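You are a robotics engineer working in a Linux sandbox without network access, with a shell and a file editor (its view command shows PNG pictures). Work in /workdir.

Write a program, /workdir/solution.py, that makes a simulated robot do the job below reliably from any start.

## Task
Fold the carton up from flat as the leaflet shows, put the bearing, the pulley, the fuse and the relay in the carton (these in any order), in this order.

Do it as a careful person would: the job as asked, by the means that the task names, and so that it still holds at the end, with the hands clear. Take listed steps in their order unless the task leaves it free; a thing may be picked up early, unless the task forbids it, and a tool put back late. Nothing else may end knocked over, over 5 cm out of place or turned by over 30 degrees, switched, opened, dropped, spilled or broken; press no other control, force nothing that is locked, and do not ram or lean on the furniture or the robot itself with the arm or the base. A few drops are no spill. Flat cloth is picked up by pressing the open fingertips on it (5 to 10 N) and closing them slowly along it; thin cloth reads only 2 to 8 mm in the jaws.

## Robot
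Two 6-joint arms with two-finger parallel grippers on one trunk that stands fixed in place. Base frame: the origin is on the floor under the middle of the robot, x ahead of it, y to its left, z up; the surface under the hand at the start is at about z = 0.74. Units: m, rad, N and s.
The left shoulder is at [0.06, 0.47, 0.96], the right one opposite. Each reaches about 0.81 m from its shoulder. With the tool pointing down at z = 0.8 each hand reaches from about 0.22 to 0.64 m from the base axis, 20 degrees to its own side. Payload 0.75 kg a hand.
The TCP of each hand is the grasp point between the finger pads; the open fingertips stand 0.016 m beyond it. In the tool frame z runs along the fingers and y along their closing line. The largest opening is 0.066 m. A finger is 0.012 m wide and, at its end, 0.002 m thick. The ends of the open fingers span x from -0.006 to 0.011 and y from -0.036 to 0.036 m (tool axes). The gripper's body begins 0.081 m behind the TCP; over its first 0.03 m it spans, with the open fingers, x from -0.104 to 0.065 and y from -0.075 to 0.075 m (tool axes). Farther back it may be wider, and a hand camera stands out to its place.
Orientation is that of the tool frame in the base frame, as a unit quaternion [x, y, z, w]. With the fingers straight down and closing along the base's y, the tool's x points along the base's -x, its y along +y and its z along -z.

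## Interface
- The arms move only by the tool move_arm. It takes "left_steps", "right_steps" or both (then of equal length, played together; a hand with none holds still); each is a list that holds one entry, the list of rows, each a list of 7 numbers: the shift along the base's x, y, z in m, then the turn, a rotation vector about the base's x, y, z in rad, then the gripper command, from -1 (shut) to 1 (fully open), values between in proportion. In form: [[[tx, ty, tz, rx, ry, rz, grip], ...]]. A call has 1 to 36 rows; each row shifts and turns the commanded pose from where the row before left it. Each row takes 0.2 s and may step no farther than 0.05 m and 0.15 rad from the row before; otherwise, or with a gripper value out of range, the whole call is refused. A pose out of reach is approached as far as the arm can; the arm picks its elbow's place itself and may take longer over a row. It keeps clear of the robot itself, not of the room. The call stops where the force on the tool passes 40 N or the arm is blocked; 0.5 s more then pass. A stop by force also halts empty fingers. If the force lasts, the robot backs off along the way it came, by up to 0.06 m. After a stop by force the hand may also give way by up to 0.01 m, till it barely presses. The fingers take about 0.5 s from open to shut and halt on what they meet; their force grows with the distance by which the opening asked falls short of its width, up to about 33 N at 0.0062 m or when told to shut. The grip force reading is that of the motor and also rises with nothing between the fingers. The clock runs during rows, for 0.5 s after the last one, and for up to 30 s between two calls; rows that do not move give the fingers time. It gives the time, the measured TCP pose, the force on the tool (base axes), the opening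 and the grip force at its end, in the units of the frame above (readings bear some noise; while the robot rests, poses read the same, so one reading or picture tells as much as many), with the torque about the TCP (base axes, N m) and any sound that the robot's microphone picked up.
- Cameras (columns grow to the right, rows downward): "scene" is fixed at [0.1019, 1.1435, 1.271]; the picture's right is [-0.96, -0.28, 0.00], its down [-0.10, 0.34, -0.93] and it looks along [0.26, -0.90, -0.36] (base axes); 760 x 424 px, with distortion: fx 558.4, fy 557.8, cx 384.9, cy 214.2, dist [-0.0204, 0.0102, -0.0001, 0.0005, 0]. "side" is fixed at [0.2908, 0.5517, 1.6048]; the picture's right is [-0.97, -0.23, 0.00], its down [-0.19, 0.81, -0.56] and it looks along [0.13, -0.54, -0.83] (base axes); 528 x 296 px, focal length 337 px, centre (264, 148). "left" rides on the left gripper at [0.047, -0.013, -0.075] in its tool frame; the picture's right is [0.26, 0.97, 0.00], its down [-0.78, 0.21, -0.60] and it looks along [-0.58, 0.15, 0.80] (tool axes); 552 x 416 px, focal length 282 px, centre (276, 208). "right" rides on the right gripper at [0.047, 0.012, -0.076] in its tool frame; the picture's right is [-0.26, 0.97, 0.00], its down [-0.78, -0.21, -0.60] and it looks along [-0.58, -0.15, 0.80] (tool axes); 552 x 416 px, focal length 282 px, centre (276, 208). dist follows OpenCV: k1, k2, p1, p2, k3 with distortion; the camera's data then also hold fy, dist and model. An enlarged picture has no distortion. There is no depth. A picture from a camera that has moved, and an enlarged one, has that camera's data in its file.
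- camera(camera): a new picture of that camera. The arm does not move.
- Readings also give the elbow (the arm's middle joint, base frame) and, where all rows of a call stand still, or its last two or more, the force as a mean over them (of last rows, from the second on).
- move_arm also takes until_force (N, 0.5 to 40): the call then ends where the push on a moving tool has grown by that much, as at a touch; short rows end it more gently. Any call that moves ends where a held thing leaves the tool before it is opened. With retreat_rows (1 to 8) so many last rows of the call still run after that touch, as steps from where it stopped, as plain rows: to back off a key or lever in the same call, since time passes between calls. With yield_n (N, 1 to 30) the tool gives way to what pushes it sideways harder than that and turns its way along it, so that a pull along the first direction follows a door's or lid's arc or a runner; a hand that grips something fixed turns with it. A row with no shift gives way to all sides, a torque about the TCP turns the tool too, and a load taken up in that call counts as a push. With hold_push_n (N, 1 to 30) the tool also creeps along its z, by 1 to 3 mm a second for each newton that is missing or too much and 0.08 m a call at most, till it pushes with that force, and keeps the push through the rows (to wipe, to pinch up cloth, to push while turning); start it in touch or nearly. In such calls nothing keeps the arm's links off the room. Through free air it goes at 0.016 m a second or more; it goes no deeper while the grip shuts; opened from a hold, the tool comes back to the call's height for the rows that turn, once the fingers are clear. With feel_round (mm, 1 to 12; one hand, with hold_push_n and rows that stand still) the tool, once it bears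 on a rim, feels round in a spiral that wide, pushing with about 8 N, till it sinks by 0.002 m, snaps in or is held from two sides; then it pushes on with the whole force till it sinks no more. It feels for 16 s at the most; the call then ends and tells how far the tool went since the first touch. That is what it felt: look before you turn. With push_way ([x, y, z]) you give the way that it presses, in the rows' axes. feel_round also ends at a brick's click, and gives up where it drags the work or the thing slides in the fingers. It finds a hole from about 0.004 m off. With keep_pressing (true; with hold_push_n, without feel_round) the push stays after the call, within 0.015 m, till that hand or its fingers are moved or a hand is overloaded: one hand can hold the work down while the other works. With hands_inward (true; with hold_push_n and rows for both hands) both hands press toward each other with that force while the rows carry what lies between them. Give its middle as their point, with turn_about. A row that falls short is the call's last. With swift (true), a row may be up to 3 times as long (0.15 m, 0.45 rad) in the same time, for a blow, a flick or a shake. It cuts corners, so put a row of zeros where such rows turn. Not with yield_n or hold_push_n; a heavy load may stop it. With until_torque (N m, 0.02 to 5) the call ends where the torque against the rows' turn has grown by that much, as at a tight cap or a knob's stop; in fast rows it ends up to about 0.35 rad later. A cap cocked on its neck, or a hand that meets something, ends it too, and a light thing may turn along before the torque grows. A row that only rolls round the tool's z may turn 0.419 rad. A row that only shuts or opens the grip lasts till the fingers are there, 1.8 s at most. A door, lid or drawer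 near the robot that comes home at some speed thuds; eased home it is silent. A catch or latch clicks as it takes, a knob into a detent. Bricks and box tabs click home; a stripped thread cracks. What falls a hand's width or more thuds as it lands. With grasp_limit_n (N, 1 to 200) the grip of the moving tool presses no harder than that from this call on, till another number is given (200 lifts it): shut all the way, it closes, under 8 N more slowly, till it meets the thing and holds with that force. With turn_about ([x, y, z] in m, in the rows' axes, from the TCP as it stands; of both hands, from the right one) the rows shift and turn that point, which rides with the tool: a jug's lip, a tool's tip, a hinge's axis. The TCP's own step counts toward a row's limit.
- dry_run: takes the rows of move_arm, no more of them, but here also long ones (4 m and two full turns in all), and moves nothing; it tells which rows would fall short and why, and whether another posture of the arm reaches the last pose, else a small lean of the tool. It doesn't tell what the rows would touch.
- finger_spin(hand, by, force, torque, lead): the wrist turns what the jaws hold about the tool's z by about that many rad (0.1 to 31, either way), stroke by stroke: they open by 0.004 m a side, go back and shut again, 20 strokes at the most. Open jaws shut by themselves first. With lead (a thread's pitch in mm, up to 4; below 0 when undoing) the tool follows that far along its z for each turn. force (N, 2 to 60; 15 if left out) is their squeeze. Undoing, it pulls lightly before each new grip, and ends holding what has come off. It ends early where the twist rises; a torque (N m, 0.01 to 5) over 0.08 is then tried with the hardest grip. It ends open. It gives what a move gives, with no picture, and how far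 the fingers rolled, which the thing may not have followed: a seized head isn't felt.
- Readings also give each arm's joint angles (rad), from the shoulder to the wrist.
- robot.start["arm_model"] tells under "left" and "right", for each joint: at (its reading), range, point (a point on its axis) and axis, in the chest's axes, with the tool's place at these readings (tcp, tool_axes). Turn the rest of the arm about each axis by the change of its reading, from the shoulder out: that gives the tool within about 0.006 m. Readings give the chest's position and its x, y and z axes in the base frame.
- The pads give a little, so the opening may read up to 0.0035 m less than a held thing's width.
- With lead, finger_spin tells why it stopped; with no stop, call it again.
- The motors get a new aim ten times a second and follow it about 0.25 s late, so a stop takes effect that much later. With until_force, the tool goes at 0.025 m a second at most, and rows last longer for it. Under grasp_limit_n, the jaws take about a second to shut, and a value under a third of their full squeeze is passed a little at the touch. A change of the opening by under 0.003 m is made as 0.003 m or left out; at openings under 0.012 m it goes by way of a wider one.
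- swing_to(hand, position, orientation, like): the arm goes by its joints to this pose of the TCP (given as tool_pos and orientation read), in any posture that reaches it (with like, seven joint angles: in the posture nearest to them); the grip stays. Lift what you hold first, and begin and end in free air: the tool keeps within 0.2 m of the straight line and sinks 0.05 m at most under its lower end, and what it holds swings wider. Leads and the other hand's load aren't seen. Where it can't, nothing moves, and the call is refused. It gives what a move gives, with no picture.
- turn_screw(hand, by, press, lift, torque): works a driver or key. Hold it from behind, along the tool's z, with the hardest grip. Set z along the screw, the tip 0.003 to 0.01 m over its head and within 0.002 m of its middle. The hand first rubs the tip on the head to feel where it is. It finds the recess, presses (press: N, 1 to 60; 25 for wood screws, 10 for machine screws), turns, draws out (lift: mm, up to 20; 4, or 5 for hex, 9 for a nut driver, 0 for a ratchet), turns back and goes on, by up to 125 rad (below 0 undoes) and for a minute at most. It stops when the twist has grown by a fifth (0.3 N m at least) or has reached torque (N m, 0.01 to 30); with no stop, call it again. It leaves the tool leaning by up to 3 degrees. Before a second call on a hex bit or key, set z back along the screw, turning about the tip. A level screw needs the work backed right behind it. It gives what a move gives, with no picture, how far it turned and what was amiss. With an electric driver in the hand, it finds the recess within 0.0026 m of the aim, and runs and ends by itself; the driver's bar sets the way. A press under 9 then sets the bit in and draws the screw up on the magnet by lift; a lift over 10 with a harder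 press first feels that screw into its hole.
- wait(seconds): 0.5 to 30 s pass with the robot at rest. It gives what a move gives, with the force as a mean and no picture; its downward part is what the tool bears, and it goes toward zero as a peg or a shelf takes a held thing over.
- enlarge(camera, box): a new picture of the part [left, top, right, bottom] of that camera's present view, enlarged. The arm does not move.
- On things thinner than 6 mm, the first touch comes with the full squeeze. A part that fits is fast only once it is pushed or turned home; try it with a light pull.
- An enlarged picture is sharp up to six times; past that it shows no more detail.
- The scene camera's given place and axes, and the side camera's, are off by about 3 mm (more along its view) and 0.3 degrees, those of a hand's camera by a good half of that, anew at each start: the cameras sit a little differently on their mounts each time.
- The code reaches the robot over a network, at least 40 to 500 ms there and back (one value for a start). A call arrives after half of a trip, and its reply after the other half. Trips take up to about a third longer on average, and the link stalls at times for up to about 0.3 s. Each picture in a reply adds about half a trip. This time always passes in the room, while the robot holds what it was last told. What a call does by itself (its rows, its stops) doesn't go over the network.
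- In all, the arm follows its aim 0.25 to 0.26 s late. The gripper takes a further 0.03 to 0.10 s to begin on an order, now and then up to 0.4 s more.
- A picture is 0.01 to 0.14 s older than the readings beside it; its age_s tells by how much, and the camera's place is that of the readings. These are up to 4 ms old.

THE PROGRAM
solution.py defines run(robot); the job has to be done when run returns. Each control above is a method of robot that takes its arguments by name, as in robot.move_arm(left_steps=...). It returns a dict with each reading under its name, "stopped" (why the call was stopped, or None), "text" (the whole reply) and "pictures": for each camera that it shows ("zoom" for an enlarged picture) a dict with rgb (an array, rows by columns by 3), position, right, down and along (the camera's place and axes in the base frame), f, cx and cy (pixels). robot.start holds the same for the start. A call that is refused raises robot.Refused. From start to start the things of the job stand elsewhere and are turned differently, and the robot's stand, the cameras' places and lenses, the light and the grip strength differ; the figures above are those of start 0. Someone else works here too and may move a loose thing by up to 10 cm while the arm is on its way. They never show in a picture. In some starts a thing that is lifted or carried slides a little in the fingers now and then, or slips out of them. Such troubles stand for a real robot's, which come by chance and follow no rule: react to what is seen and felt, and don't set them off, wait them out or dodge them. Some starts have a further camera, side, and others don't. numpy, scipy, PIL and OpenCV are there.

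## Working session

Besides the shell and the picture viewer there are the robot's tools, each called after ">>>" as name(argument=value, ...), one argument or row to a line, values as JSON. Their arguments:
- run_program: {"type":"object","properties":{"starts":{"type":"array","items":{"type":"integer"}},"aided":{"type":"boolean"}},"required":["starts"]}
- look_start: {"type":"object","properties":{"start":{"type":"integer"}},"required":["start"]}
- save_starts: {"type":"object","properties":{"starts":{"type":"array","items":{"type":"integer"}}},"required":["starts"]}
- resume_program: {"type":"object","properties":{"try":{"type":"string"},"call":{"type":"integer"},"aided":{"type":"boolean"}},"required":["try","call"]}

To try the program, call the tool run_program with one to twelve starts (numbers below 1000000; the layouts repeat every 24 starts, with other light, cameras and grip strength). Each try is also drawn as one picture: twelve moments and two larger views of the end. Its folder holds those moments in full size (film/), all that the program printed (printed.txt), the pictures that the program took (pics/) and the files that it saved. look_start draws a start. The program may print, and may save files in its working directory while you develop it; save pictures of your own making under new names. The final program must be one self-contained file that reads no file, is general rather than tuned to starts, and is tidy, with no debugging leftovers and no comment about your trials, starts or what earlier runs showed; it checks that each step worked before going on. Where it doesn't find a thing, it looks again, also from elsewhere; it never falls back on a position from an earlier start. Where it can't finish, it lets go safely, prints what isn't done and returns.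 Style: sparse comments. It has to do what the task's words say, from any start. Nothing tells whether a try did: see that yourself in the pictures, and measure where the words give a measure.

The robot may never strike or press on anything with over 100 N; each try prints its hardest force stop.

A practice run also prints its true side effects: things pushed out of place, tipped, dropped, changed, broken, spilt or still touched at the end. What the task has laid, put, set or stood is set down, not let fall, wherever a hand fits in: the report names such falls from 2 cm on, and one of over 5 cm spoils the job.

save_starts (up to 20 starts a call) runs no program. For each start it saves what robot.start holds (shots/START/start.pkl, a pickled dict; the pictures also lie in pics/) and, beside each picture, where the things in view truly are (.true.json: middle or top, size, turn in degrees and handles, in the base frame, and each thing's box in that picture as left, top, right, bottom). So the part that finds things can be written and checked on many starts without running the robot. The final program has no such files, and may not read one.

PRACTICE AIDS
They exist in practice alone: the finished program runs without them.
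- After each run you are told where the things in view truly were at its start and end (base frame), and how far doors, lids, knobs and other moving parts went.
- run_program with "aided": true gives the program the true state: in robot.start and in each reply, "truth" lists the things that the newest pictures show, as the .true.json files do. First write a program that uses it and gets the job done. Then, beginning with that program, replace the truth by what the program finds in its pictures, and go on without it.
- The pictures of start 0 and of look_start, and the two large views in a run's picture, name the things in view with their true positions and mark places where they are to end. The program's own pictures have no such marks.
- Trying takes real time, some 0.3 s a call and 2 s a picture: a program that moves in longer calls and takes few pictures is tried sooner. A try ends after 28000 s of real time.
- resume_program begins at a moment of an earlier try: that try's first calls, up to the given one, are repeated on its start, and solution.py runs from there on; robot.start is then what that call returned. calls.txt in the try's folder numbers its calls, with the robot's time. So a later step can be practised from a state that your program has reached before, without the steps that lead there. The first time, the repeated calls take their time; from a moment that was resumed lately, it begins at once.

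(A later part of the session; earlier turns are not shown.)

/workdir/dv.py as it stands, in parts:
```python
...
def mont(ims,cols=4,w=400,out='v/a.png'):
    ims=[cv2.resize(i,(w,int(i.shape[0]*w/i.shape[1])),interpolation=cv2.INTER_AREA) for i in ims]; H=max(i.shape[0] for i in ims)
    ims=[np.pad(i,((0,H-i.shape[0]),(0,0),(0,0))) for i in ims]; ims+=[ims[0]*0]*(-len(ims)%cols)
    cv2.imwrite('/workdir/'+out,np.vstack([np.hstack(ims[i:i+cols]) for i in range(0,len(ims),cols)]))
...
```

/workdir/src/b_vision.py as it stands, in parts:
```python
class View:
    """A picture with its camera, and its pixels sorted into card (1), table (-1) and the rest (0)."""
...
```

```bash
cd /workdir && cat src/b_vision.py dev0.py x1.py dv.py
```

```text
class View:
    """A picture with its camera, and its pixels sorted into card (1), table (-1) and the rest (0)."""

    def __init__(self, picture, arm=None):
        self.picture, self.arm = picture, arm
        self.position = np.array(picture["position"])
        self.axes = np.column_stack([picture["right"], picture["down"], picture["along"]])
        if arm:
            position, axes = arm.reading
            self.q, self.on_tool = arm.q.copy(), (axes.T @ (self.position - position), axes.T @ self.axes)
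            self.place(arm.offset, arm.mount)
        self.rgb = cv2.GaussianBlur(picture["rgb"].astype(np.float32), (0, 0), 0.8)
        red, blue, self.light = self.rgb[..., 0], self.rgb[..., 2], self.rgb.max(2)
        self.warmth = red - blue
        chroma = cv2.GaussianBlur(self.warmth / (red + blue + 10), (0, 0), 0.7)
        lit = chroma[self.light > 55]
        cool = lit[lit < np.percentile(lit, 3) + 0.1]
        self.chroma = chroma - min(np.median(cool), -0.03)
        self.kind = ((self.chroma > 0.28) & (self.light > 40)) - ((self.chroma < 0.13) & (self.light > 35)) * 1.0

    def place(self, offset, mount):
        position, axes = self.arm.forward(self.q + offset)[:2]
        self.position = position + axes @ (self.on_tool[0] + mount[:3])
        self.axes = axes @ turn(mount[3:]) @ self.on_tool[1]

    def project(self, points):
        c, local = self.picture, (points - self.position) @ self.axes
        depth = np.maximum(local[..., 2], 0.01)
        x, y = local[..., 0] / depth, local[..., 1] / depth
        if "dist" in c:
            k1, k2, p1, p2, k3 = c["dist"]
            r = np.minimum(x * x + y * y, 1.5)
            gain = 1 + r * (k1 + r * (k2 + r * k3))
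            x, y = x * gain + 2 * p1 * x * y + p2 * (r + 2 * x * x), y * gain + 2 * p2 * x * y + p1 * (r + 2 * y * y)
        return np.stack([c["cx"] + c["f"] * x, c["cy"] + c.get("fy", c["f"]) * y], -1) - 0.5

    @staticmethod
    def sample(image, pixels, order=0, outside=0.0):
        return map_coordinates(image, [pixels[..., 1], pixels[..., 0]], order=order, cval=outside)

    def kind_at(self, points):
        return self.sample(self.kind, self.project(points))

    def cover(self, polygons):
        mask = np.zeros(self.light.shape, np.uint8)
        for corners in polygons:
            cv2.fillPoly(mask, [np.clip(self.project(corners), -4000, 4000).round().astype(np.int32)], 1)
        return mask


# The blank's own axes: u along it to the robot's right, v across it away from the robot.
THICK = 0.003
WALL_AT, WALL = 0.077, 0.057
EAR_AT, EAR = 0.1147, 0.0718
END_AT, END, END_TOP, FLAP_EDGE = 0.118, 0.0573, 0.0073, 0.238
SIDES = (-1, 1)


def blank_panels():
    """name: (parent, a point of the crease, its axis, outline), lengths in mm."""
    def both(half):
        return half + [(u, -v) for u, v in half[::-1]]

    panels = {"base": (None, (0, 0), Z, both([(-118, 77), (118, 77)]))}
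    for sv in SIDES:
        panels["wall", sv] = ("base", (0, 77 * sv), sv * X,
                              np.array([(-114.7, 77), (-114.7, 133.8), (114.7, 133.8), (114.7, 77)]) * (1, sv))
        for su in SIDES:
            ear = [(114.7, 78.5), (114.7, 131.8), (162, 129), (186.5, 116.5), (186.5, 83), (182, 78.5)]
            panels["ear", su, sv] = (("wall", sv), (114.7 * su, 0), -su * Y, np.array(ear) * (su, sv))
    for su in SIDES:
        parent = "base"
        inner = [(182.6, 72.7), (238, 70.3), (238, 54), (241, 53), (241, 27), (238, 26)]
        for name, half in (("outer", [(118, 78.5), (175.3, 78.5)]), ("top", [(175.3, 73), (182.6, 72.7)]),
                           ("inner", inner)):
            panels[name, su] = (parent, (half[0][0] * su, 0), -su * Y, np.array(both(half)) * (su, 1))
            parent = name, su
    return panels


class Carton:
    """The carton's pose and crease angles (m and degrees), fitted to its outline in pictures."""

    PANELS = blank_panels()
    POSE = {"x": 1.0, "y": 1.0, "yaw": 300.0}

    def __init__(self):
        self.state = dict.fromkeys(["x", "y", "yaw", "z", "roll", "pitch"] + list(self.PANELS), 0.0)
        self.corners = [np.c_[np.array(p[3]) / 1000, np.zeros(len(p[3]))] for p in self.PANELS.values()]
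        marks = []
        for index, corners in enumerate(self.corners):
            following = np.roll(corners, -1, 0)
            sense = np.sign(np.cross(corners, following)[:, 2].sum())
            for a, b in zip(corners, following):
                n = int(norm(b - a) / 0.005) if norm(b - a) > 0.008 else 0
                marks += [(index, a + (k + 0.5) / n * (b - a), sense * np.cross(unit(b - a), Z)) for k in range(n)]
        self.panel, self.marks, self.outward = map(np.array, zip(*marks))

    def __getitem__(self, key):
        return self.state[key]

    @property
    def u(self):
        return np.array([sin(self["yaw"]), -cos(self["yaw"]), 0])

    @property
    def v(self):
        return np.cross(Z, self.u)

    def point(self, u, v, height):
        return np.array([self["x"], self["y"], TABLE + height]) + u * self.u + v * self.v

    def local(self, point):
        shift = point - self.point(0, 0, 0)
        return np.array([shift @ self.u, shift @ self.v, shift[2]])

    def frames(self, state):
        frames = {None: (turn(np.radians([state["roll"], state["pitch"], 0])) @ turn(np.radians(state["yaw"] - 90) * Z),
                         np.array([state["x"], state["y"], TABLE + THICK / 2 + state["z"]]))}
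        folds = turn([np.radians(state[name]) * panel[2] for name, panel in self.PANELS.items()])
        for fold, (name, (parent, crease, _, _)) in zip(folds, self.PANELS.items()):
            (r, t), crease = frames[parent], np.array([*crease, 0]) / 1000
            frames[name] = r @ fold, t + r @ (crease - fold @ crease)
        return tuple(map(np.array, zip(*list(frames.values())[1:])))

    def polygons(self, state):
        return [corners @ r.T + t for corners, r, t in zip(self.corners, *self.frames(state))]

    def placed(self, state, panel, points):
        r, t = self.frames(state)
        return np.einsum("nij,nj->ni", r[panel], points) + t[panel]

    def probes(self, state, margin, every=1):
        """Points just inside and just outside the panels' edges."""
        panel, marks, out = self.panel[::every], self.marks[::every], self.outward[::every] * margin
        return self.placed(state, np.r_[panel, panel], np.r_[marks - out, marks + out]).reshape(2, -1, 3)

    @staticmethod
    def support(views, probes):
        total = 0
        for view in views:
            inside, outside = view.kind_at(probes)
            total = total + (np.minimum(inside, 0) + (inside > 0) * (outside < 0)).sum(-1)
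        return total

    def search_pose(self, views, state, reach, swing, step):
        shifts = np.array([(x, y, 0) for x, y in itertools.product(np.arange(-reach, reach + 1e-6, step), repeat=2)])
        best = -np.inf, state
        for yaw in state["yaw"] + np.linspace(-swing, swing, 2 * int(np.ceil(swing / step / 300)) + 1):
            probes = self.probes({**state, "yaw": yaw}, step, 2)
            score = self.support(views, probes[:, None] + shifts[:, None]) - np.linalg.norm(shifts, axis=1) * 20
            x, y, _ = shifts[score.argmax()]
            if score.max() > best[0]:
                best = score.max(), {**state, "x": state["x"] + x, "y": state["y"] + y, "yaw": yaw}
        return best[1]

    def search_creases(self, views, state, ranges):
        grids = [np.arange(low, high + 1, 5) for low, high in ranges.values()]
        trials = [{**state, **dict(zip(ranges, angles))} for angles in itertools.product(*grids)]
        score = self.support(views, np.stack([self.probes(trial, 0.004) for trial in trials], 1))
        return trials[np.argmax(score - [sum(abs(t[k] - state[k]) for k in ranges) / 100 for t in trials])]

    def find_edges(self, view, state, reach):
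        """Matches for the outline's marks: panel, point on it, pixel, normal. Also the count in clear view."""
        r = self.frames(state)[0][self.panel]
        middle, out = self.placed(state, self.panel, self.marks), np.einsum("nij,nj->ni", r, self.outward)
        facing = np.sign(np.sum(r[..., 2] * (view.position - middle), 1))
        cut_seen = np.sum(out * (view.position - middle), 1) > 0
        rise = (facing * np.where(cut_seen, 0.3, 1) * THICK / 2)[:, None]
        points = middle + rise * r[..., 2]
        pixels = view.project(points)
        along = view.project(points + 1e-3 * np.cross(r[..., 2], out)) - pixels
        normal = along[:, ::-1] * (1, -1) / np.maximum(np.linalg.norm(along, axis=1, keepdims=True), 1e-6)
        normal *= np.sign(np.sum(normal * (view.project(points + 1e-3 * out) - pixels), 1))[:, None]
        outline = view.sample(view.cover(self.polygons(state)), pixels + 3 * normal, outside=1) == 0
        shifts = np.arange(-reach, reach + 0.1, 0.25)

        def profile(image, shift, order=0):
            return view.sample(image, pixels[:, None] + (shifts + shift)[:, None] * normal[:, None], order)

        drop = profile(view.warmth, -1, 1) - profile(view.warmth, 1, 1)
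        drop *= (profile(view.kind, -3) > 0) & (profile(view.kind, 4.5) < 0)
        best = (drop * np.exp(-0.5 * (shifts / reach) ** 2)).argmax(1)
        good = outline & (drop.max(1) > 8) & (best > 0) & (best < len(shifts) - 1)
        clear = outline & (view.sample(view.kind, pixels - 3 * normal) * view.sample(view.kind, pixels + 4 * normal) != 0)
        matches = self.panel, self.marks + rise * Z, pixels + shifts[best, None] * normal, normal
        return [m[good] for m in matches], int((clear | good).sum())

    def misfit(self, view, state, matches):
        panel, points, pixels, normal = matches
        return np.sum((view.project(self.placed(state, panel, points)) - pixels) * normal, 1)

    def refine(self, views, state, freedom, reaches):
        """The best state, with each key of `freedom` held about that near to where it is; matches; their share."""
        start, scale = np.array([state[key] for key in freedom]), np.array(list(freedom.values()))
        size = np.array([0.001 if key in ("x", "y", "z") else 1.0 for key in freedom])

        def changed(step):
            return {**state, **dict(zip(freedom, start + step * size))}

        def errors(step):
            now = changed(step)
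            return np.concatenate([self.misfit(v, now, m) for v, (m, _) in zip(views, found)])

        step = np.zeros(len(start))
        for reach in reaches:
            found = [self.find_edges(view, changed(step), reach) for view in views]
            for _ in range(3):
                miss = errors(step)
                slope = np.array([errors(step + 0.05 * e) - miss for e in np.eye(len(step))]).T / 0.05
                weight, prior = 0.15 / (1 + (miss / max(0.7, reach / 5)) ** 2), (size / scale) ** 2
                step = step - np.linalg.solve((slope.T * weight) @ slope + np.diag(prior),
                                              (slope.T * weight) @ miss + prior * step)
        close = int((abs(errors(step)) < 1.5).sum())
        return changed(step), [m for m, _ in found], close / max(60, sum(n for _, n in found))


# ---- dev shim
import pickle,time
LOG=open('log.txt','w'); RECS=[]; TRACE=[]; KNOWN={}; CALLS=[0]
def log(*a):
    print(*[np.round(x,4).tolist() if isinstance(x,(np.ndarray,list,tuple,float,np.floating)) else x for x in a],file=LOG,flush=True)
def mm(x): return np.round(np.asarray(x)*1000).astype(int).tolist()
_take=Rig.take
def take(s,r):
    CALLS[0]+=1; KNOWN.update({t['name']:t for t in r.get('truth',[])}); s.last=r; _take(s,r)
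    if r['stopped']: log('STOP',CALLS[0],r['stopped'])
    ex=[l for l in r['text'].split('\n') if l.startswith('heard')]
    if ex: log('  TXT',CALLS[0],*ex)
    for a in s.arms: TRACE.append((a.name,r['t'],a.command,a.aim.copy(),a.q.copy(),a.heading.copy(),a.bias.copy(),np.array(a.push),np.r_[a.force,r[a.name+'_wrist_torque']]))
    return r
Rig.take=take
_view=Rig.view
def view(s,arm):
    r=s.robot.camera(camera=arm.name); CALLS[0]+=1; KNOWN.update({t['name']:t for t in r.get('truth',[])}); v=View(r['pictures'][arm.name],arm); RECS.append(dict(n=CALLS[0],h=arm.name,pic=v.picture,q=arm.q.copy(),reading=arm.reading,off=arm.offset.copy(),mount=arm.mount.copy(),truth=dict(KNOWN),opening=arm.opening)); return v
Rig.view=view
def save(robot):
    pickle.dump(dict(start=robot.start,recs=RECS,trace=TRACE),open('recs.pkl','wb'))
def run(robot):
    rig=Rig(robot); C=Carton(); KNOWN.update({t['name']:t for t in robot.start.get('truth',[])})
    try:
        sv=View(robot.start['pictures']['scene'])
        S=C.search_pose([sv],{**C.state,'x':.45},.2,90,.02); S=C.search_pose([sv],S,.024,8,.008); C.state=C.refine([sv],S,C.POSE,(5,3,2))[0]
        sight=[]
        def see(v):
            S=C.search_pose([v],C.state,.07,12,.01); S,m,q=C.refine([v],S,{**C.POSE,'z':.02,'roll':5,'pitch':5},(24,16,10,6,4,3))
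            log(v.arm.name,len(m[0][0]),round(q,2))
            if q>.8 and len(m[0][0])>60: sight.append(Sighting(C,v,S,m[0]))
        for a in rig.arms: see(View(robot.start['pictures'][a.name],a))
        calibrate(rig.arms,C,sight)
        def end(a,U=.17):
            p=C.point(a.side*U,0,0); p[0]=min(p[0],.47); p[1]=-a.side*max(-a.side*p[1],.14); return p
        u=-Y
        for f in (lambda a:aimed_at(np.array([.33,-a.side*.33,TABLE]),endwise(a,u,0),.33,0),lambda a:aimed_at(np.array([.58,-a.side*.33,TABLE]),endwise(a,u,0,-22),.35,0),
                  lambda a:aimed_at(end(a),endwise(a,u,40),.24),lambda a:aimed_at(end(a)-.06*X,endwise(a,u,12),.21),lambda a:aimed_at(end(a),sidewise(a,u,25),.25),lambda a:aimed_at(end(a),sidewise(a,u,12),.19)):
            rig.move({a:[f(a),STAY] for a in rig.arms},free=True)
            for a in rig.arms: see(rig.view(a))
            log('cal',calibrate(rig.arms,C,sight).round(1),mm([C['x'],C['y']]),round(C['yaw'],1))
        for a in rig.arms:
            rig.move({a:[aimed_at(np.array([.42,a.side*.06,TABLE]),sidewise(a,u,30),.24),STAY]},free=True); see(rig.view(a))
            rig.move({a:[aimed_at(end(a),sidewise(a,u,20),.25)]},free=True)
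        log('cal',calibrate(rig.arms,C,sight).round(1),mm([C['x'],C['y']]),round(C['yaw'],1))
        for a in rig.arms: log(np.degrees(a.offset).round(1),mm(a.mount[:3]))
        for names in(('bearing','fuse'),('pulley','relay')):
            ways={}
            for a,n in zip(rig.arms,names):
                p=np.array(KNOWN[n]['centre']); d=unit((p-a.points[1])*[1,1,0]); far=norm((p-a.points[1])[:2]); t=np.clip((far-.5)*200,0,35)
                ways[a]=[aimed_at(p,tool_axes(-Z+tan(t)*d,np.cross(Z,d)),.19),STAY]
            rig.move(ways,free=True)
            for a in rig.arms: rig.view(a)
    finally: save(robot)
import pickle,json,glob,time,sys
exec(''.join(open(f).read() for f in sorted(glob.glob('/workdir/src/[a-z]_*.py'))))
def draw(C,view,state,matches=None):
    im=view.picture['rgb'][...,::-1].copy()
    for p in C.polygons(state): cv2.polylines(im,[np.clip(view.project(p)*8,-3e4,3e4).round().astype(np.int32)],True,(0,0,255),1,cv2.LINE_AA,3)
    if matches is not None:
        for p in matches[2]: cv2.circle(im,tuple(int(round(x)) for x in p),1,(0,255,0),-1)
    return im
def mont(ims,cols=4,w=400,out='v/a.png'):
    ims=[cv2.resize(i,(w,int(i.shape[0]*w/i.shape[1])),interpolation=cv2.INTER_AREA) for i in ims]; H=max(i.shape[0] for i in ims)
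    ims=[np.pad(i,((0,H-i.shape[0]),(0,0),(0,0))) for i in ims]; ims+=[ims[0]*0]*(-len(ims)%cols)
    cv2.imwrite('/workdir/'+out,np.vstack([np.hstack(ims[i:i+cols]) for i in range(0,len(ims),cols)]))
np.set_printoptions(suppress=True,linewidth=170,precision=2)
```

```bash
cd /workdir && cat p5.py lib1.py com.py lg.sh; cat s2.py; ls runs | tail -12; ls old; cat shots/0/*.true.json 2>/dev/null | head -c 100; ls shots/0 shots/0/pics
```

```text
HAND={-1:'left',1:'right'}; SU={'left':-1,'right':1}
def side(h,lean=30,tilt=0):
    s=SU[h]; return frame(-Z-s*tn(lean)*u-tn(tilt)*v/cs(lean),-s*v)
def endwise(h,tilt,lean=0):
    s=SU[h]; return frame(-Z-s*tn(tilt)*u-tn(lean)*v,-u)
def fsign(R,d): return 1 if R[:,1]@d>0 else -1
def reach(a): return round(float(np.linalg.norm(a.fk(a.aim+a.off)[3][4]-a.pt[1])),3)
HOLD={}
def park(h):
    a=b.arm[h]; s=SU[h]; a.push=0*Z; a.load*=0; p,R=a.goal(); HOLD.pop(h,0)
    b.go(free=False,**{h:[(p-.03*R[:,2],R,None),(np.r_[(p-.03*R[:,2])[:2],.88],R,None),(np.array([.36,-s*.24,.9]),R,None)]})
def hold(h,U,V,R,g=1,f=18,x=None):
    a=b.arm[h]; a.push=0*Z
    b.go(**{h:[tip(P(U,V,.11),R,g),tip(P(U,V,.02),R,g)]}); b.settle(h)
    z=touch2(h,U,V,R,g,0); a.push=-f*Z; HOLD[h]=a.push
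    b.go(free=False,**{h:[tip(P(U,V,z),R,g)]},note='hold'); relocate(); log('reach',reach(a))
    if x is not None:
        p,R=a.goal(); d=np.array([x-c[0],-c[1],0]); a.push=HOLD[h]+5*unit(d)
        b.go(free=False,step=.008,**{h:[(p+d,R,None)]}); a.push=HOLD[h]; b.go(free=False,note='drag',**{h:[(None,None,None)]}); relocate()
class Tip:
    def __init__(s,h,R,w,out):
        s.h=h; s.a=b.arm[h]; s.R=R; s.w=w; s.f=fsign(R,out) if out is not None else 0; s.z=.003
    def to(s,pts,n=None,step=.02,free=False,adapt=0):
        way=[]
        for U,V,H,*w in pts:
            s.w=w[0] if w else s.w; way.append(tip(P(U,V,H+s.z),s.R,s.w/.033-1,s.f))
        ways={s.h:way}
        for h,f in HOLD.items():
            if h!=s.h and not free: b.arm[h].push=f-.6*s.a.push*[1,1,0]; ways[h]=[(None,None,None)]
        b.go(adapt=adapt,who=s.h,free=free,step=step,**ways)
        if n is not None: log(n,'aim',np.round(np.array(pts[-1][:3])*1000).astype(int),'at',((loc(s.a,s.f)-[0,0,s.z])*1000).round().astype(int),s.a.force.round().astype(int),[int(np.linalg.norm(b.arm[h].force)) for h in HOLD],angles(b.last))
    def plant(s,U,V):
        s.to([(U,V,.11),(U,V,.015)],step=.035,free=True); b.settle(s.h); s.z=touch2(s.h,U,V,s.R,s.w/.033-1,s.f)
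def view(U=0,V=0,w=.4): b.see('scene',P(U,V,.04),w)
def handle(h,sv,F=11):
    s=SU[h]; o=HAND[-s]; V0=sv*.1; a=b.arm[h]
    hold(o,-s*.1,V0,side(o,20),-1)
    t=Tip(h,endwise(h,14),.066,s*u); t.plant(s*.1905,V0)
    def arc(d,r): return (s*(.1147+r*cs(d)),V0,r*sn(d))
    a.push=-s*F*u-2*Z; t.to([(s*.1865,V0,0)]*2,'push')
    for ds in ((3,6,10,14),(18,22,26),(30,34,38)):
        a.push=F*(-s*cs(ds[1])*u-sn(ds[1])*Z); t.to([arc(d,.0715) for d in ds],'ear' if ds[0]>20 else None,.004)
    a.push=0*Z
    t.to([arc(36,.085),(s*.205,V0,.035)])
    t.R=endwise(h,42); V0=sv*.105
    t.to([(s*.205,V0,.02),(s*.2,V0,.005),(s*.166,V0,.007)],'under')
    b.go(free=False,**{h:[(None,None,-1)]*3}); log(a.opening)
    park(o)
    p0,R0=a.goal(); c0=P(0,sv*.077,.003); top=45 if sv<0 else 60
    def at(d): E=rot(sv*np.radians(d)*u); return (c0+E@(p0-c0),E@R0,None)
    b.go(free=False,note='roll',**{h:[at(d) for d in range(5,top+1,5)]})
    b.go(free=False,**{h:[at(d) for d in np.linspace(top,.6*(top-14),4)]})
    b.go(free=False,**{h:[(None,None,.5)]*3})
    p,R=a.goal(); b.go(**{h:[(p-.06*R[:,2]+.02*Z,None,None)]}); relocate(); flatten(h,sv); park(h); relocate()
def flatten(h,sv):
    s=SU[h]; t=Tip(h,side(h,15),0,None); w=ang('front wall' if sv<0 else 'back wall')
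    def pt(d,k=.014): return (s*(.1147+.056*cs(d)),sv*(.077+k*cs(w)-.056*sn(d)*sn(w)),k*sn(w)+.056*sn(d)*cs(w))
    p=pt(35); t.to([(p[0],p[1],.1),p],None,.035,True); t.to([pt(20),pt(10),pt(0),pt(-3)],'flat',.008); t.to([pt(30),(p[0],p[1],.1)],'rel')
def overfold(h,sv,U0):
    s=SU[h]; o=HAND[-s]; a=b.arm[h]
    b.go(**{h:[tip(P(s*.16,sv*.11,.12),side(h,32,sv*8),1)]})
    hold(o,U0-s*.01,-sv*.035,side(o,28),-1,16)
    t=Tip(h,side(h,32,sv*8),.066,sv*v); t.z=.006
    t.to([(U0,sv*.144,.1),(U0,sv*.144,.004)],'down',.035,True); log('reach',reach(a))
    w0=ang('front wall' if sv<0 else 'back wall'); d0=max(.057*sn(w0)-.004,.008)
    def pt(w):
        if w<=80:
            d=np.interp(w,[w0,80],[d0,.011]); return (U0,sv*(.077+.057*cs(w)+.0015*sn(w)-d*.2),.057*sn(w)-d,np.interp(w,[w0,70],[.066,.045]))
        r=np.interp(w,[80,125,160],[.046,.046,.048]); return (U0,sv*(.077+r*cs(w)+.002*sn(w)),.0015+r*sn(w)-.002*cs(w),.045)
    t.to([pt(w0)])
    for w in (30,45,60,80,100,115,130,142,152,160,166):
        a.push=-sv*v*(7 if w<=80 else 8*sn(w))+Z*(4*cs(w) if w<135 else -10 if w<150 else -16)
        t.to([pt(max(w0,w-7)),pt(w)],'push%d'%w,.006,adapt=.5*(w>50))
    a.push=0*Z; a.load*=0
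    t.to([(U0,sv*.045,.03),(U0,sv*.07,.045),(U0,sv*.1,.045),(U0,sv*.1,.1)],'off')
    park(h); park(o); relocate()
def ear(h,sv):
    s=SU[h]; w=ang('front wall' if sv<0 else 'back wall')
    t=Tip(h,side(h,15),0,None)
    def pt(p,d=.052,k=.032,off=.012):
        al=d*cs(p)+off*sn(p); n=d*sn(p)-off*cs(p)
        return (s*(.1147+al),sv*(.077+k*cs(w)-n*sn(w)),k*sn(w)+n*cs(w))
    e=int(ang(h+(' front ear' if sv<0 else ' back ear'))); p=pt(e-20); t.to([(p[0],p[1],.11),p],None,.035,True)
    t.to([pt(a) for a in range(e-5,100,20)]+[pt(a) for a in range(110,171,10)],'ear150',.015)
    t.to([pt(a) for a in range(130,79,-20)]+[pt(70)]); p=pt(70); t.to([(p[0],p[1],.12)],'off')
def ears(h):
    s=SU[h]; o=HAND[-s]
    hold(o,-s*.06,0,side(o,20),0,14)
    ear(h,-1); ear(h,1); park(h); park(o); relocate()
def right_up(h,sv,top=95):
    s=SU[h]; t=Tip(h,side(h,20),0,None); U=s*.085
    t.to([(U,sv*.104,.11),(U,sv*.104,.042)],None,.035,True)
    t.a.push=-3*sv*v; t.to([(U,sv*.076,.042)],'re',.008); t.a.push=0*Z
    t.to([(U,sv*.1,.042),(U,sv*.1,.11)],'re off',.01)
def pol(r,d): return r*np.array([cs(d),sn(d)])
def curl(h,F=10):
    s=SU[h]; o=HAND[-s]; a=b.arm[h]
    t=Tip(h,endwise(h,14),.066,s*u); t.plant(s*.242,0)
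    def at(p): return (s*(.118+p[0]),0,p[1])
    def edge(A,C): return at(pol(.061,A)+pol(.059,A+C))
    a.push=-s*F*u-2*Z; t.to([(s*.238,0,0)]*2,'push')
    for L in ([(d/3,d) for d in (2,5,8,12,16)],[(6,d) for d in (20,24,28)],[(6,d) for d in (33,38,44)],[(6,d) for d in (50,56)]):
        d=L[1][1]+3; a.push=F*(-s*cs(d)*u-sn(d)*Z); t.to([edge(*x) for x in L],'flap',.005)
    a.push=0*Z
    t.to([at(pol(.125,30)),at(pol(.145,15))],'off')

def touch2(h,U,V,R,g,f):
    a=b.arm[h]; zs=[]
    for H in (-.001,-.004,-.007,-.010):
        b.go(free=False,step=0.004,**{h:[tip(P(U,V,H),R,g,f)]}); zs.append(loc(a,f)[2]); log('touch',h,(loc(a,f)*1000).round(1),a.force)
        if len(zs)>1 and zs[-2]-zs[-1]<.001: break
    return zs[-1]
def end(h):
    s=SU[h]; o=HAND[-s]; a=b.arm[h]; z=.002
    def pose(x,H,w,tilt):
        R=endwise(h,tilt)
        return tip(P(s*(.118+x/1000),0,H/1000+z),R,w/33-1,fsign(R,-s*u))
    def pair(i,o):
        d=np.subtract(o,i); return (*i,np.hypot(*d),np.degrees(np.arctan2(-d[1],d[0])))
    def roll(f,Ho,d=43): return pair((-7.3-d*cs(f)-1.5*sn(f),57-d*sn(f)+1.5*cs(f)),(0,Ho))
    def run_(L,n,f): a.push=f; b.go(free=False,step=.012,note=n,**{h:[pose(*x) for x in L]})
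    run_([(140,16,15,12),(125,6,15,12),(112,6,15,12)],'under',0*Z)
    run_([(105,30,15,15),(90,60,30,25),(70,80,55,35)],'up',-s*2*u)
    run_([(40,86,66,40),(10,86,66,40),(-20,86,66,40)],'raise',-s*2*u)
    run_([(-40,84,66,40),pair((-47,76),(0,36))],'wall',-s*3*u)
    run_([roll(-12,36),roll(0,36)],'flat',-s*2*u-3*Z)
    def st(n): log(n,'in',(loc(a,fsign(a.pose()[1],-s*u))*1000).round(1),'out',(loc(a,fsign(a.pose()[1],s*u))*1000).round(1),round(a.opening*1000,1),b.last[h+'_gripper_force'],a.force,angles(b.last))
    def mv(n,d=0*Z,w=0,g=None,f=0*Z,**kw):
        p,R=a.goal(); a.push=f; b.go(free=False,kw=kw,**{h:[(p+d,rot(np.radians(w*s)*v)@R,g)]*3}); st(n)
    def tl(n,ws,g,f):
        p,R=a.goal(); q=p+.016*R[:,2]; a.push=f; way=[]
        for w in ws: S=endwise(h,w); way.append((q-.016*S[:,2],S,g))
        b.go(free=False,**{h:way}); st(n)
    run_([roll(15,32),roll(30,27,45)],'30',-s*u-5*Z)
    for k in range(2):
        run_([roll(45,22,46),roll(62,17,47)][k:],'60',-2*Z); st('60')
        if not b.last['stopped']: break
    for k in range(4):
        tl('squeeze',[-3,0,3,6,8,8],-1,0*Z)
        if a.opening<.0105: break
        tl('again',[3,-3],(a.opening+.004)/.033-1,0*Z)
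    for w in (-4,-8,-12,-16):
        tl('in%d'%w,[w],-1,-4*Z)
        if 'click' in b.last['text']: break
    tl('more',[w-4],-1,-4*Z)
    mv('open',g=0); tl('back',[0],0,0*Z)
    p,R=a.goal(); b.go(free=False,**{h:[(p+.08*Z,R,None)]}); relocate()
    t=Tip(h,side(h,10),0,None)
    t.to([(s*.111,0,.08)],None,.035,True); a.push=-8*Z; t.to([(s*.111,0,.055)]*2,'press',.006); a.push=-14*Z; t.to([(s*.111,0,.055)]*2,'press',.006); a.push=0*Z; t.to([(s*.111,0,.09)],'rel')
    park(h); park(o); relocate(); view(s*.1)
def run(robot):
    b=setup(robot); b.cam('side'); relocate()
    try:
        end('right')
        hold('right',.04,0,side('right',20),0,14); curl('left'); relocate(); end('left')
    finally: b.save()
import numpy as np, json, pickle, time, cv2
from scipy.spatial.transform import Rotation as Rot
LOG=open('log.txt','w')
def log(*a):
    print(*[np.round(x,4).tolist() if isinstance(x,(np.ndarray,list,tuple,float,np.floating)) else x for x in a],file=LOG,flush=True)
Z=np.array([0,0,1.])
def unit(v):
    v=np.asarray(v,float); return v/np.linalg.norm(v)
def frame(z,y):
    z=unit(z); y=unit(np.asarray(y,float)-np.dot(y,z)*z); return np.column_stack([np.cross(y,z),y,z])
def rot(w): return Rot.from_rotvec(w).as_matrix()
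def rotvec(R): return Rot.from_matrix(R).as_rotvec()
K=[0,1,3,4,5,6]
BAND=np.array([.0027,.013,.006,.004,.004,.004]); SAG=np.array([0,2.0,1.6,2.5,6,0])/1000; KP=np.array([90,250,270,60,90,10.])
CAP=np.array([.05,.012,.012,.02,.02,.02])
class Arm:
    def __init__(s,start,h):
        m=start['arm_model'][h]; s.h=h
        C=np.array(start['chest axes']).T; o=np.array(start['chest position'])
        s.at=np.array(m['at'])[K]; s.pt=np.array(m['point'])[K]@C.T+o; s.ax=np.array(m['axis'])[K]@C.T; s.ax/=np.linalg.norm(s.ax,axis=1)[:,None]
        s.tcp=C@m['tcp']+o; s.R=Rot.from_matrix(C@np.array(m['tool_axes']).T).as_matrix(); s.lim=np.array(m['range'])[K]
        s.off=np.zeros(6); s.read(start); s.cmd=s.fk(s.q-s.sag(s.q))[:2]; s.push=np.zeros(3); s.load=np.zeros(6); s.aim=s.q.copy(); s.sgn=np.zeros(6); s.bias=np.zeros(6); s.grip=float(np.clip(s.opening/0.033-1,-1,1))
    def read(s,r):
        h=s.h; s.raw=np.array(r[h+'_tool_pos']),Rot.from_quat(r[h+'_orientation']).as_matrix()
        q=np.array(r[h+'_joint angles'])[K]; p,R,J,_=s.fk(q)
        W=np.array([1e4]*3+[1e3]*3); e=np.r_[s.raw[0]-p,rotvec(s.raw[1]@R.T)]*W; J=J*W[:,None]
        s.q=q+np.linalg.solve(J.T@J+np.eye(6)/0.002**2,J.T@e); s.opening=r[h+'_opening']; s.force=np.array(r[h+'_ft_force'])
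    def sag(s,q):
        p,R,J,P=s.fk(q); t=np.zeros(6)
        for m,c,n in((0.8,(P[1]+P[2])/2,2),(0.9,P[3],3),(0.9,p-0.11*R[:,2],6)):
            t[:n]+=np.sum(J[3:].T[:n]*np.cross(c-P[:n],[0,0,-9.81*m]),1)
        return t*SAG
    def pose(s): return s.fk(s.q+s.off)[:2]
    def goal(s): return s.fk(s.aim+s.off)[:2]
    def fk(s,q):
        R=np.eye(3); t=np.zeros(3); A=[];P=[]
        E=Rot.from_rotvec(s.ax*(q-s.at)[:,None]).as_matrix()
        for i in range(6):
            A.append(R@s.ax[i]); P.append(R@s.pt[i]+t)
            t=t+R@(s.pt[i]-E[i]@s.pt[i]); R=R@E[i]
        p=R@s.tcp+t; A=np.array(A); P=np.array(P)
        return p,R@s.R,np.vstack([np.cross(A,p-P).T,A.T]),P
    def ik(s,p,R,q=None):
        q=(s.at if q is None else q).copy()
        for i in range(60):
            a,B,J,_=s.fk(q); e=np.r_[p-a,rotvec(R@B.T)]
            W=np.array([1,1,1,.2,.2,.2]); J=J*W[:,None]; e=e*W
            if np.linalg.norm(e)<1e-4: break
            d=np.linalg.solve(J.T@J+1e-4*np.eye(6),J.T@e); q=np.clip(q+d/max(1,abs(d).max()/0.3),s.lim[:,0],s.lim[:,1])
        return q,np.linalg.norm(e)
    def rows(s,way,step,turn):
        p,R=s.goal(); out=[]; ref=s.q.copy()
        for P,S,g in way:
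            P=p if P is None else np.asarray(P,float); S=R if S is None else S
            s.grip=s.grip if g is None else g
            w=rotvec(S@R.T); n=max(1,int(np.ceil(max(np.linalg.norm(P-p)/step,np.linalg.norm(w)/turn)-1e-6)))
            for t in np.arange(1,n+1)/n:
                q,e=s.ik(p+t*(P-p),rot(t*w)@R,s.aim+s.off); q=q-s.off
                if e>1e-3: raise RuntimeError(f'UNREACH {s.h} {P} {e} {q}')
                d=q-ref; mv=np.abs(d)>0.0015; s.sgn[mv]=np.sign(d[mv]); ref[mv]=q[mv]; s.aim=q
                a,B=s.fk(q+BAND*s.sgn+s.bias+s.load-s.sag(q)+s.fk(q)[2][:3].T@s.push/KP)[:2]
                dp=a-s.cmd[0]; dw=rotvec(B@s.cmd[1].T); m=int(np.ceil(max(np.linalg.norm(dp)/0.049,np.linalg.norm(dw)/0.148,1e-3)))
                out+=[[*map(float,dp/m),*map(float,dw/m),float(s.grip)]]*m; s.cmd=a,B
            p,R=P,S
        return out
class Bot:
    def __init__(s,robot):
        s.r=robot; s.last=robot.start; s.recs=[]; s.trace=[]; s.n=0
        s.arm={h:Arm(robot.start,h) for h in('left','right')}; s.L,s.R=s.arm['left'],s.arm['right']
    def go(s,step=0.035,turn=0.12,free=True,kw={},note='',adapt=0,who=None,**ways):
        q0={h:s.arm[h].q.copy() for h in ways}
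        rows={h:s.arm[h].rows(w,step,turn) for h,w in ways.items()}
        n=max(map(len,rows.values()))
        for h in rows: rows[h]+=[[0.]*6+[s.arm[h].grip]]*(n-len(rows[h]))
        for i in range(0,n,36):
            s.n+=1; s.last=s.r.move_arm(**{h+'_steps':[rows[h][i:i+36]] for h in rows},**kw)
            if s.last['stopped']:
                log('STOP',s.last['stopped'][:90]); break
        for a in s.arm.values():
            a.read(s.last); qc=a.ik(*a.cmd,a.q)[0]; J=a.fk(a.q)[2]
            s.trace.append((a.h,s.last['t'],qc,a.q,J.T@np.r_[a.force,s.last[a.h+'_wrist_torque']],a.sag(a.q),a.push.copy()))
        if s.last['stopped']:
            for h in rows: a=s.arm[h]; a.cmd=a.raw; a.aim=a.q.copy()
        for h in rows:
            a=s.arm[h]; p,R=a.pose(); P,S=a.goal()
            if adapt and h==who: a.load=np.clip(a.load+adapt*(a.aim-a.q),-CAP,CAP)
            if free:
                mv=np.abs(a.q-q0[h])>0.002; a.bias+=np.clip(a.aim-a.q,-.012,.012)*np.where(mv,0.5,0.7)
            if note: log(note,h[0],'err',((p-P)*1000).round(1),'F',a.force.round().astype(int))
        extra=[l for l in s.last['text'].split('\n') if not l.startswith(('t:','left','right','chest','stop'))]
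        if extra: log('  TXT',' | '.join(extra))
        if 'truth' in s.last and note: log('     ',angles(s.last))
        return s.last
    def settle(s,*hs,tol=0.0015):
        for k in range(3):
            bad=[h for h in hs if np.linalg.norm(s.arm[h].pose()[0]-s.arm[h].goal()[0])>tol]
            if not bad: break
            s.go(**{h:[(None,None,None)] for h in bad})
    def cam(s,c):
        r=s.r.camera(camera=c); s.rec(c,r); return r
    def zoom(s,c,box):
        r=s.r.enlarge(camera=c,box=[int(b) for b in box]); s.rec(c,r); return r
    def see(s,c,p,size=0.3):
        C=s.r.start['pictures'][c] if c in s.r.start['pictures'] else s.cam(c)['pictures'][c]
        s.r.start['pictures'][c]=C
        d=p-C['position']; z=d@C['along']; x=C['cx']+C['f']*(d@C['right'])/z; y=C['cy']+C['f']*(d@C['down'])/z; w=C['f']*size/z/2
        H,W=C['rgb'].shape[:2]
        return s.zoom(c,[max(0,x-w),max(0,y-w*.56),min(W,x+w),min(H,y+w*.56)])
    def rec(s,c,r):
        s.n+=1
        s.recs.append((c,{k:v for k,v in r.items()},{h:(a.q,a.pose()) for h,a in s.arm.items()}))
    def save(s): pickle.dump(s.trace,open('trace.pkl','wb')); pickle.dump(s.recs,open('recs.pkl','wb'))
KNOWN={}
def truth(r):
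    KNOWN.update({t['name']:t for t in r.get('truth',[])}); return KNOWN
def angles(r):
    T=truth(r)
    return ' '.join(f"{''.join(w[0] for w in n.split()[1:])}={t['now']:.0f}" for n,t in sorted(T.items()) if "now" in t and abs(t["now"])>2.5)+(f" c={[round(x*1000) for x in T['carton']['centre']]} {T['carton']['yaw']:.0f} {T['carton']['tilt']}" if 'carton' in T else '')
def setup(robot):
    global u,v,c,b
    b=Bot(robot); T=truth(robot.start)
    b.L.off=np.radians([3.02,-0.57,1.05,-5.09,-3.48,3.14]); b.R.off=np.radians([-0.02,-0.44,0.54,0.98,-0.48,-2.88])
    c=np.array([0.412,-0.015,0.74]); a=np.radians(-88); u=np.array([np.cos(a),np.sin(a),0]); v=np.cross(Z,u)
    return b
def P(U,V,H): return c+U*u+V*v+H*Z
def tip(p,R,g,f=0):
    return (p-R@[0.003,f*(g+1)*0.0165,0.016],R,g)
def tn(a): return np.tan(np.radians(a))
def cs(a): return np.cos(np.radians(a))
def sn(a): return np.sin(np.radians(a))
def loc(a,f=0):
    p,R=a.pose(); d=p+R@[0.003,f*a.opening/2,0.016]-c
    return np.array([d@u,d@v,d[2]])
def touch(h,U,V,R,g,f=0,H=-0.003):
    a=b.arm[h]; b.go(free=False,step=0.004,**{h:[tip(P(U,V,H),R,g,f)]}); z=loc(a,f)[2]
    log('touch',h,(loc(a,f)*1000).round(1),a.force); return z
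def relocate():
    global c,u,v
    T=truth(b.last)['carton']; c=np.array([*T['centre'][:2],.74]); a=np.radians(T['yaw']); u=np.array([np.cos(a),np.sin(a),0]); v=np.cross(Z,u)
def ang(n):
    return truth(b.last)['carton '+n]['now']
#!/bin/bash
d=$(ls -d runs/*|tail -1); python3 - "$d/log.txt" <<'P'
import sys,re
t=open(sys.argv[1]).read(); t=re.sub(r'\n {5,}',' || ',t).replace(', ',' '); print(t)
P
ls $d/pics/*zoom.png >/dev/null 2>&1 && python3 mont.py ${1:-2} ${2:-640} $d/pics/*zoom.png
from dv import *
ims=[]
for s in range(24):
    st=pickle.load(open(f'shots/{s}/start.pkl','rb')); t0=time.time()
    T=[t for t in json.load(open(f'shots/{s}/pics/000_scene.true.json'))['things'] if t['name']=='carton'][0]
    C=Carton(); sv=View(st['pictures']['scene'])
    S=C.search_pose([sv],{**C.state,'x':.45},.2,90,.02); S=C.search_pose([sv],S,.024,8,.008)
    S,m,q=C.refine([sv],S,C.POSE,(5,3,2))
    row='%2d %5.0f %5.0f %5.1f q%.2f t%.1f'%(s,(S['x']-T['centre'][0])*1e3,(S['y']-T['centre'][1])*1e3,(S['yaw']-T['yaw'])%180-90,q,time.time()-t0)
    for h in('left','right'):
        a=Arm(st,h); v=View(st['pictures'][h],a); t0=time.time()
        S2=C.search_pose([v],S,.07,12,.01); S2,m,q=C.refine([v],S2,{**C.POSE,'z':.02,'roll':5,'pitch':5},(24,16,10,6,4,3))
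        row+=' | n%3d q%.2f '%(len(m[0][0]),q)+str(np.array([(S2[k]-S[k])*(1e3 if len(k)==1 else 1) for k in('x','y','z','yaw','roll','pitch')]).round().astype(int))+' t%.1f'%(time.time()-t0)
        if q<.85: ims.append(draw(C,v,S2,m[0]))
    print(row)
if ims: mont(ims[:12])
036_start4
037_start4
038_start4
039_start4
040_start15
040_start21
040_start3
040_start4
041_start3
042_start15
042_start21
042_start8
e1.py
e10.py
e2.py
e3.py
e4.py
e5.py
e6.py
e7.py
e8.py
e9.py
lib0.py
p1.py
p2.py
p3.py
p4.py
t1.py
t2.py
t3.py
t4.py
t5.py
t6.py
t7.py
t8.py
shots/0:
pics
start.pkl

shots/0/pics:
000_left.json
000_left.png
000_left.true.json
000_right.json
000_right.png
000_right.true.json
000_scene.json
000_scene.png
000_scene.true.json
000_side.json
000_side.png
000_side.true.json
```

View /workdir/start0/pics/000_scene.png

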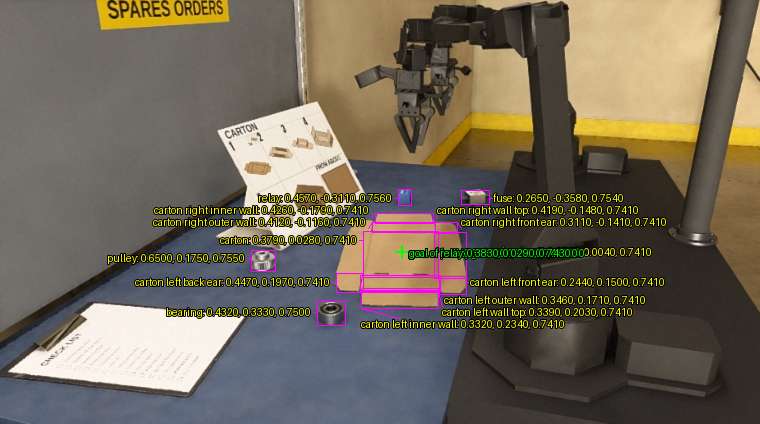

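```bash
cd /workdir && cat > s3.py <<'E'
from dv import *
ims=[]
for run in ('042_start8','042_start15'):
    D=pickle.load(open(f'runs/{run}/recs.pkl','rb'))
    for r in D['recs'][4:12]:
        if r['h']!='right': continue
        v=View(r['pic'])
        ims.append(r['pic']['rgb'][...,::-1].copy())
        c=np.clip((v.chroma+.1)/.7*255,0,255).astype(np.uint8)
        k=cv2.applyColorMap(c,cv2.COLORMAP_JET); ims.append(k)
        print(run,r['n'],np.histogram(v.chroma[v.light>55],np.arange(-.1,.61,.05))[0]//1000, (v.light>250).mean().round(2))
mont(ims,4,400)
E
python3 s3.py
```

```text
042_start8 9 [ 4 41 52  9  6  7 15 22  8  1  8  0  0  0] 0.21
042_start8 12 [ 2 46 48  5  2  3 25 14 10  6  9  0  0  0] 0.24
042_start8 15 [ 0 26 44 14  8  6  3  3 30 19  3  0  0  0] 0.22
042_start8 18 [ 0 26 39 10  5  3  2 31 17 22 10  0  0  0] 0.18
042_start15 9 [ 0 49 50  2 10  6  7  2  2 33  4  2  0  0] 0.01
042_start15 12 [ 0 45 45  1  2  4  3  1  1 39  9  3  0  0] 0.0
042_start15 15 [ 0 29 28 15 16 13  4  2  2 36 15  1  0  0] 0.04
042_start15 18 [ 0 31 29 11  6  3  3  3  4 47 21  2  0  0] 0.0
```

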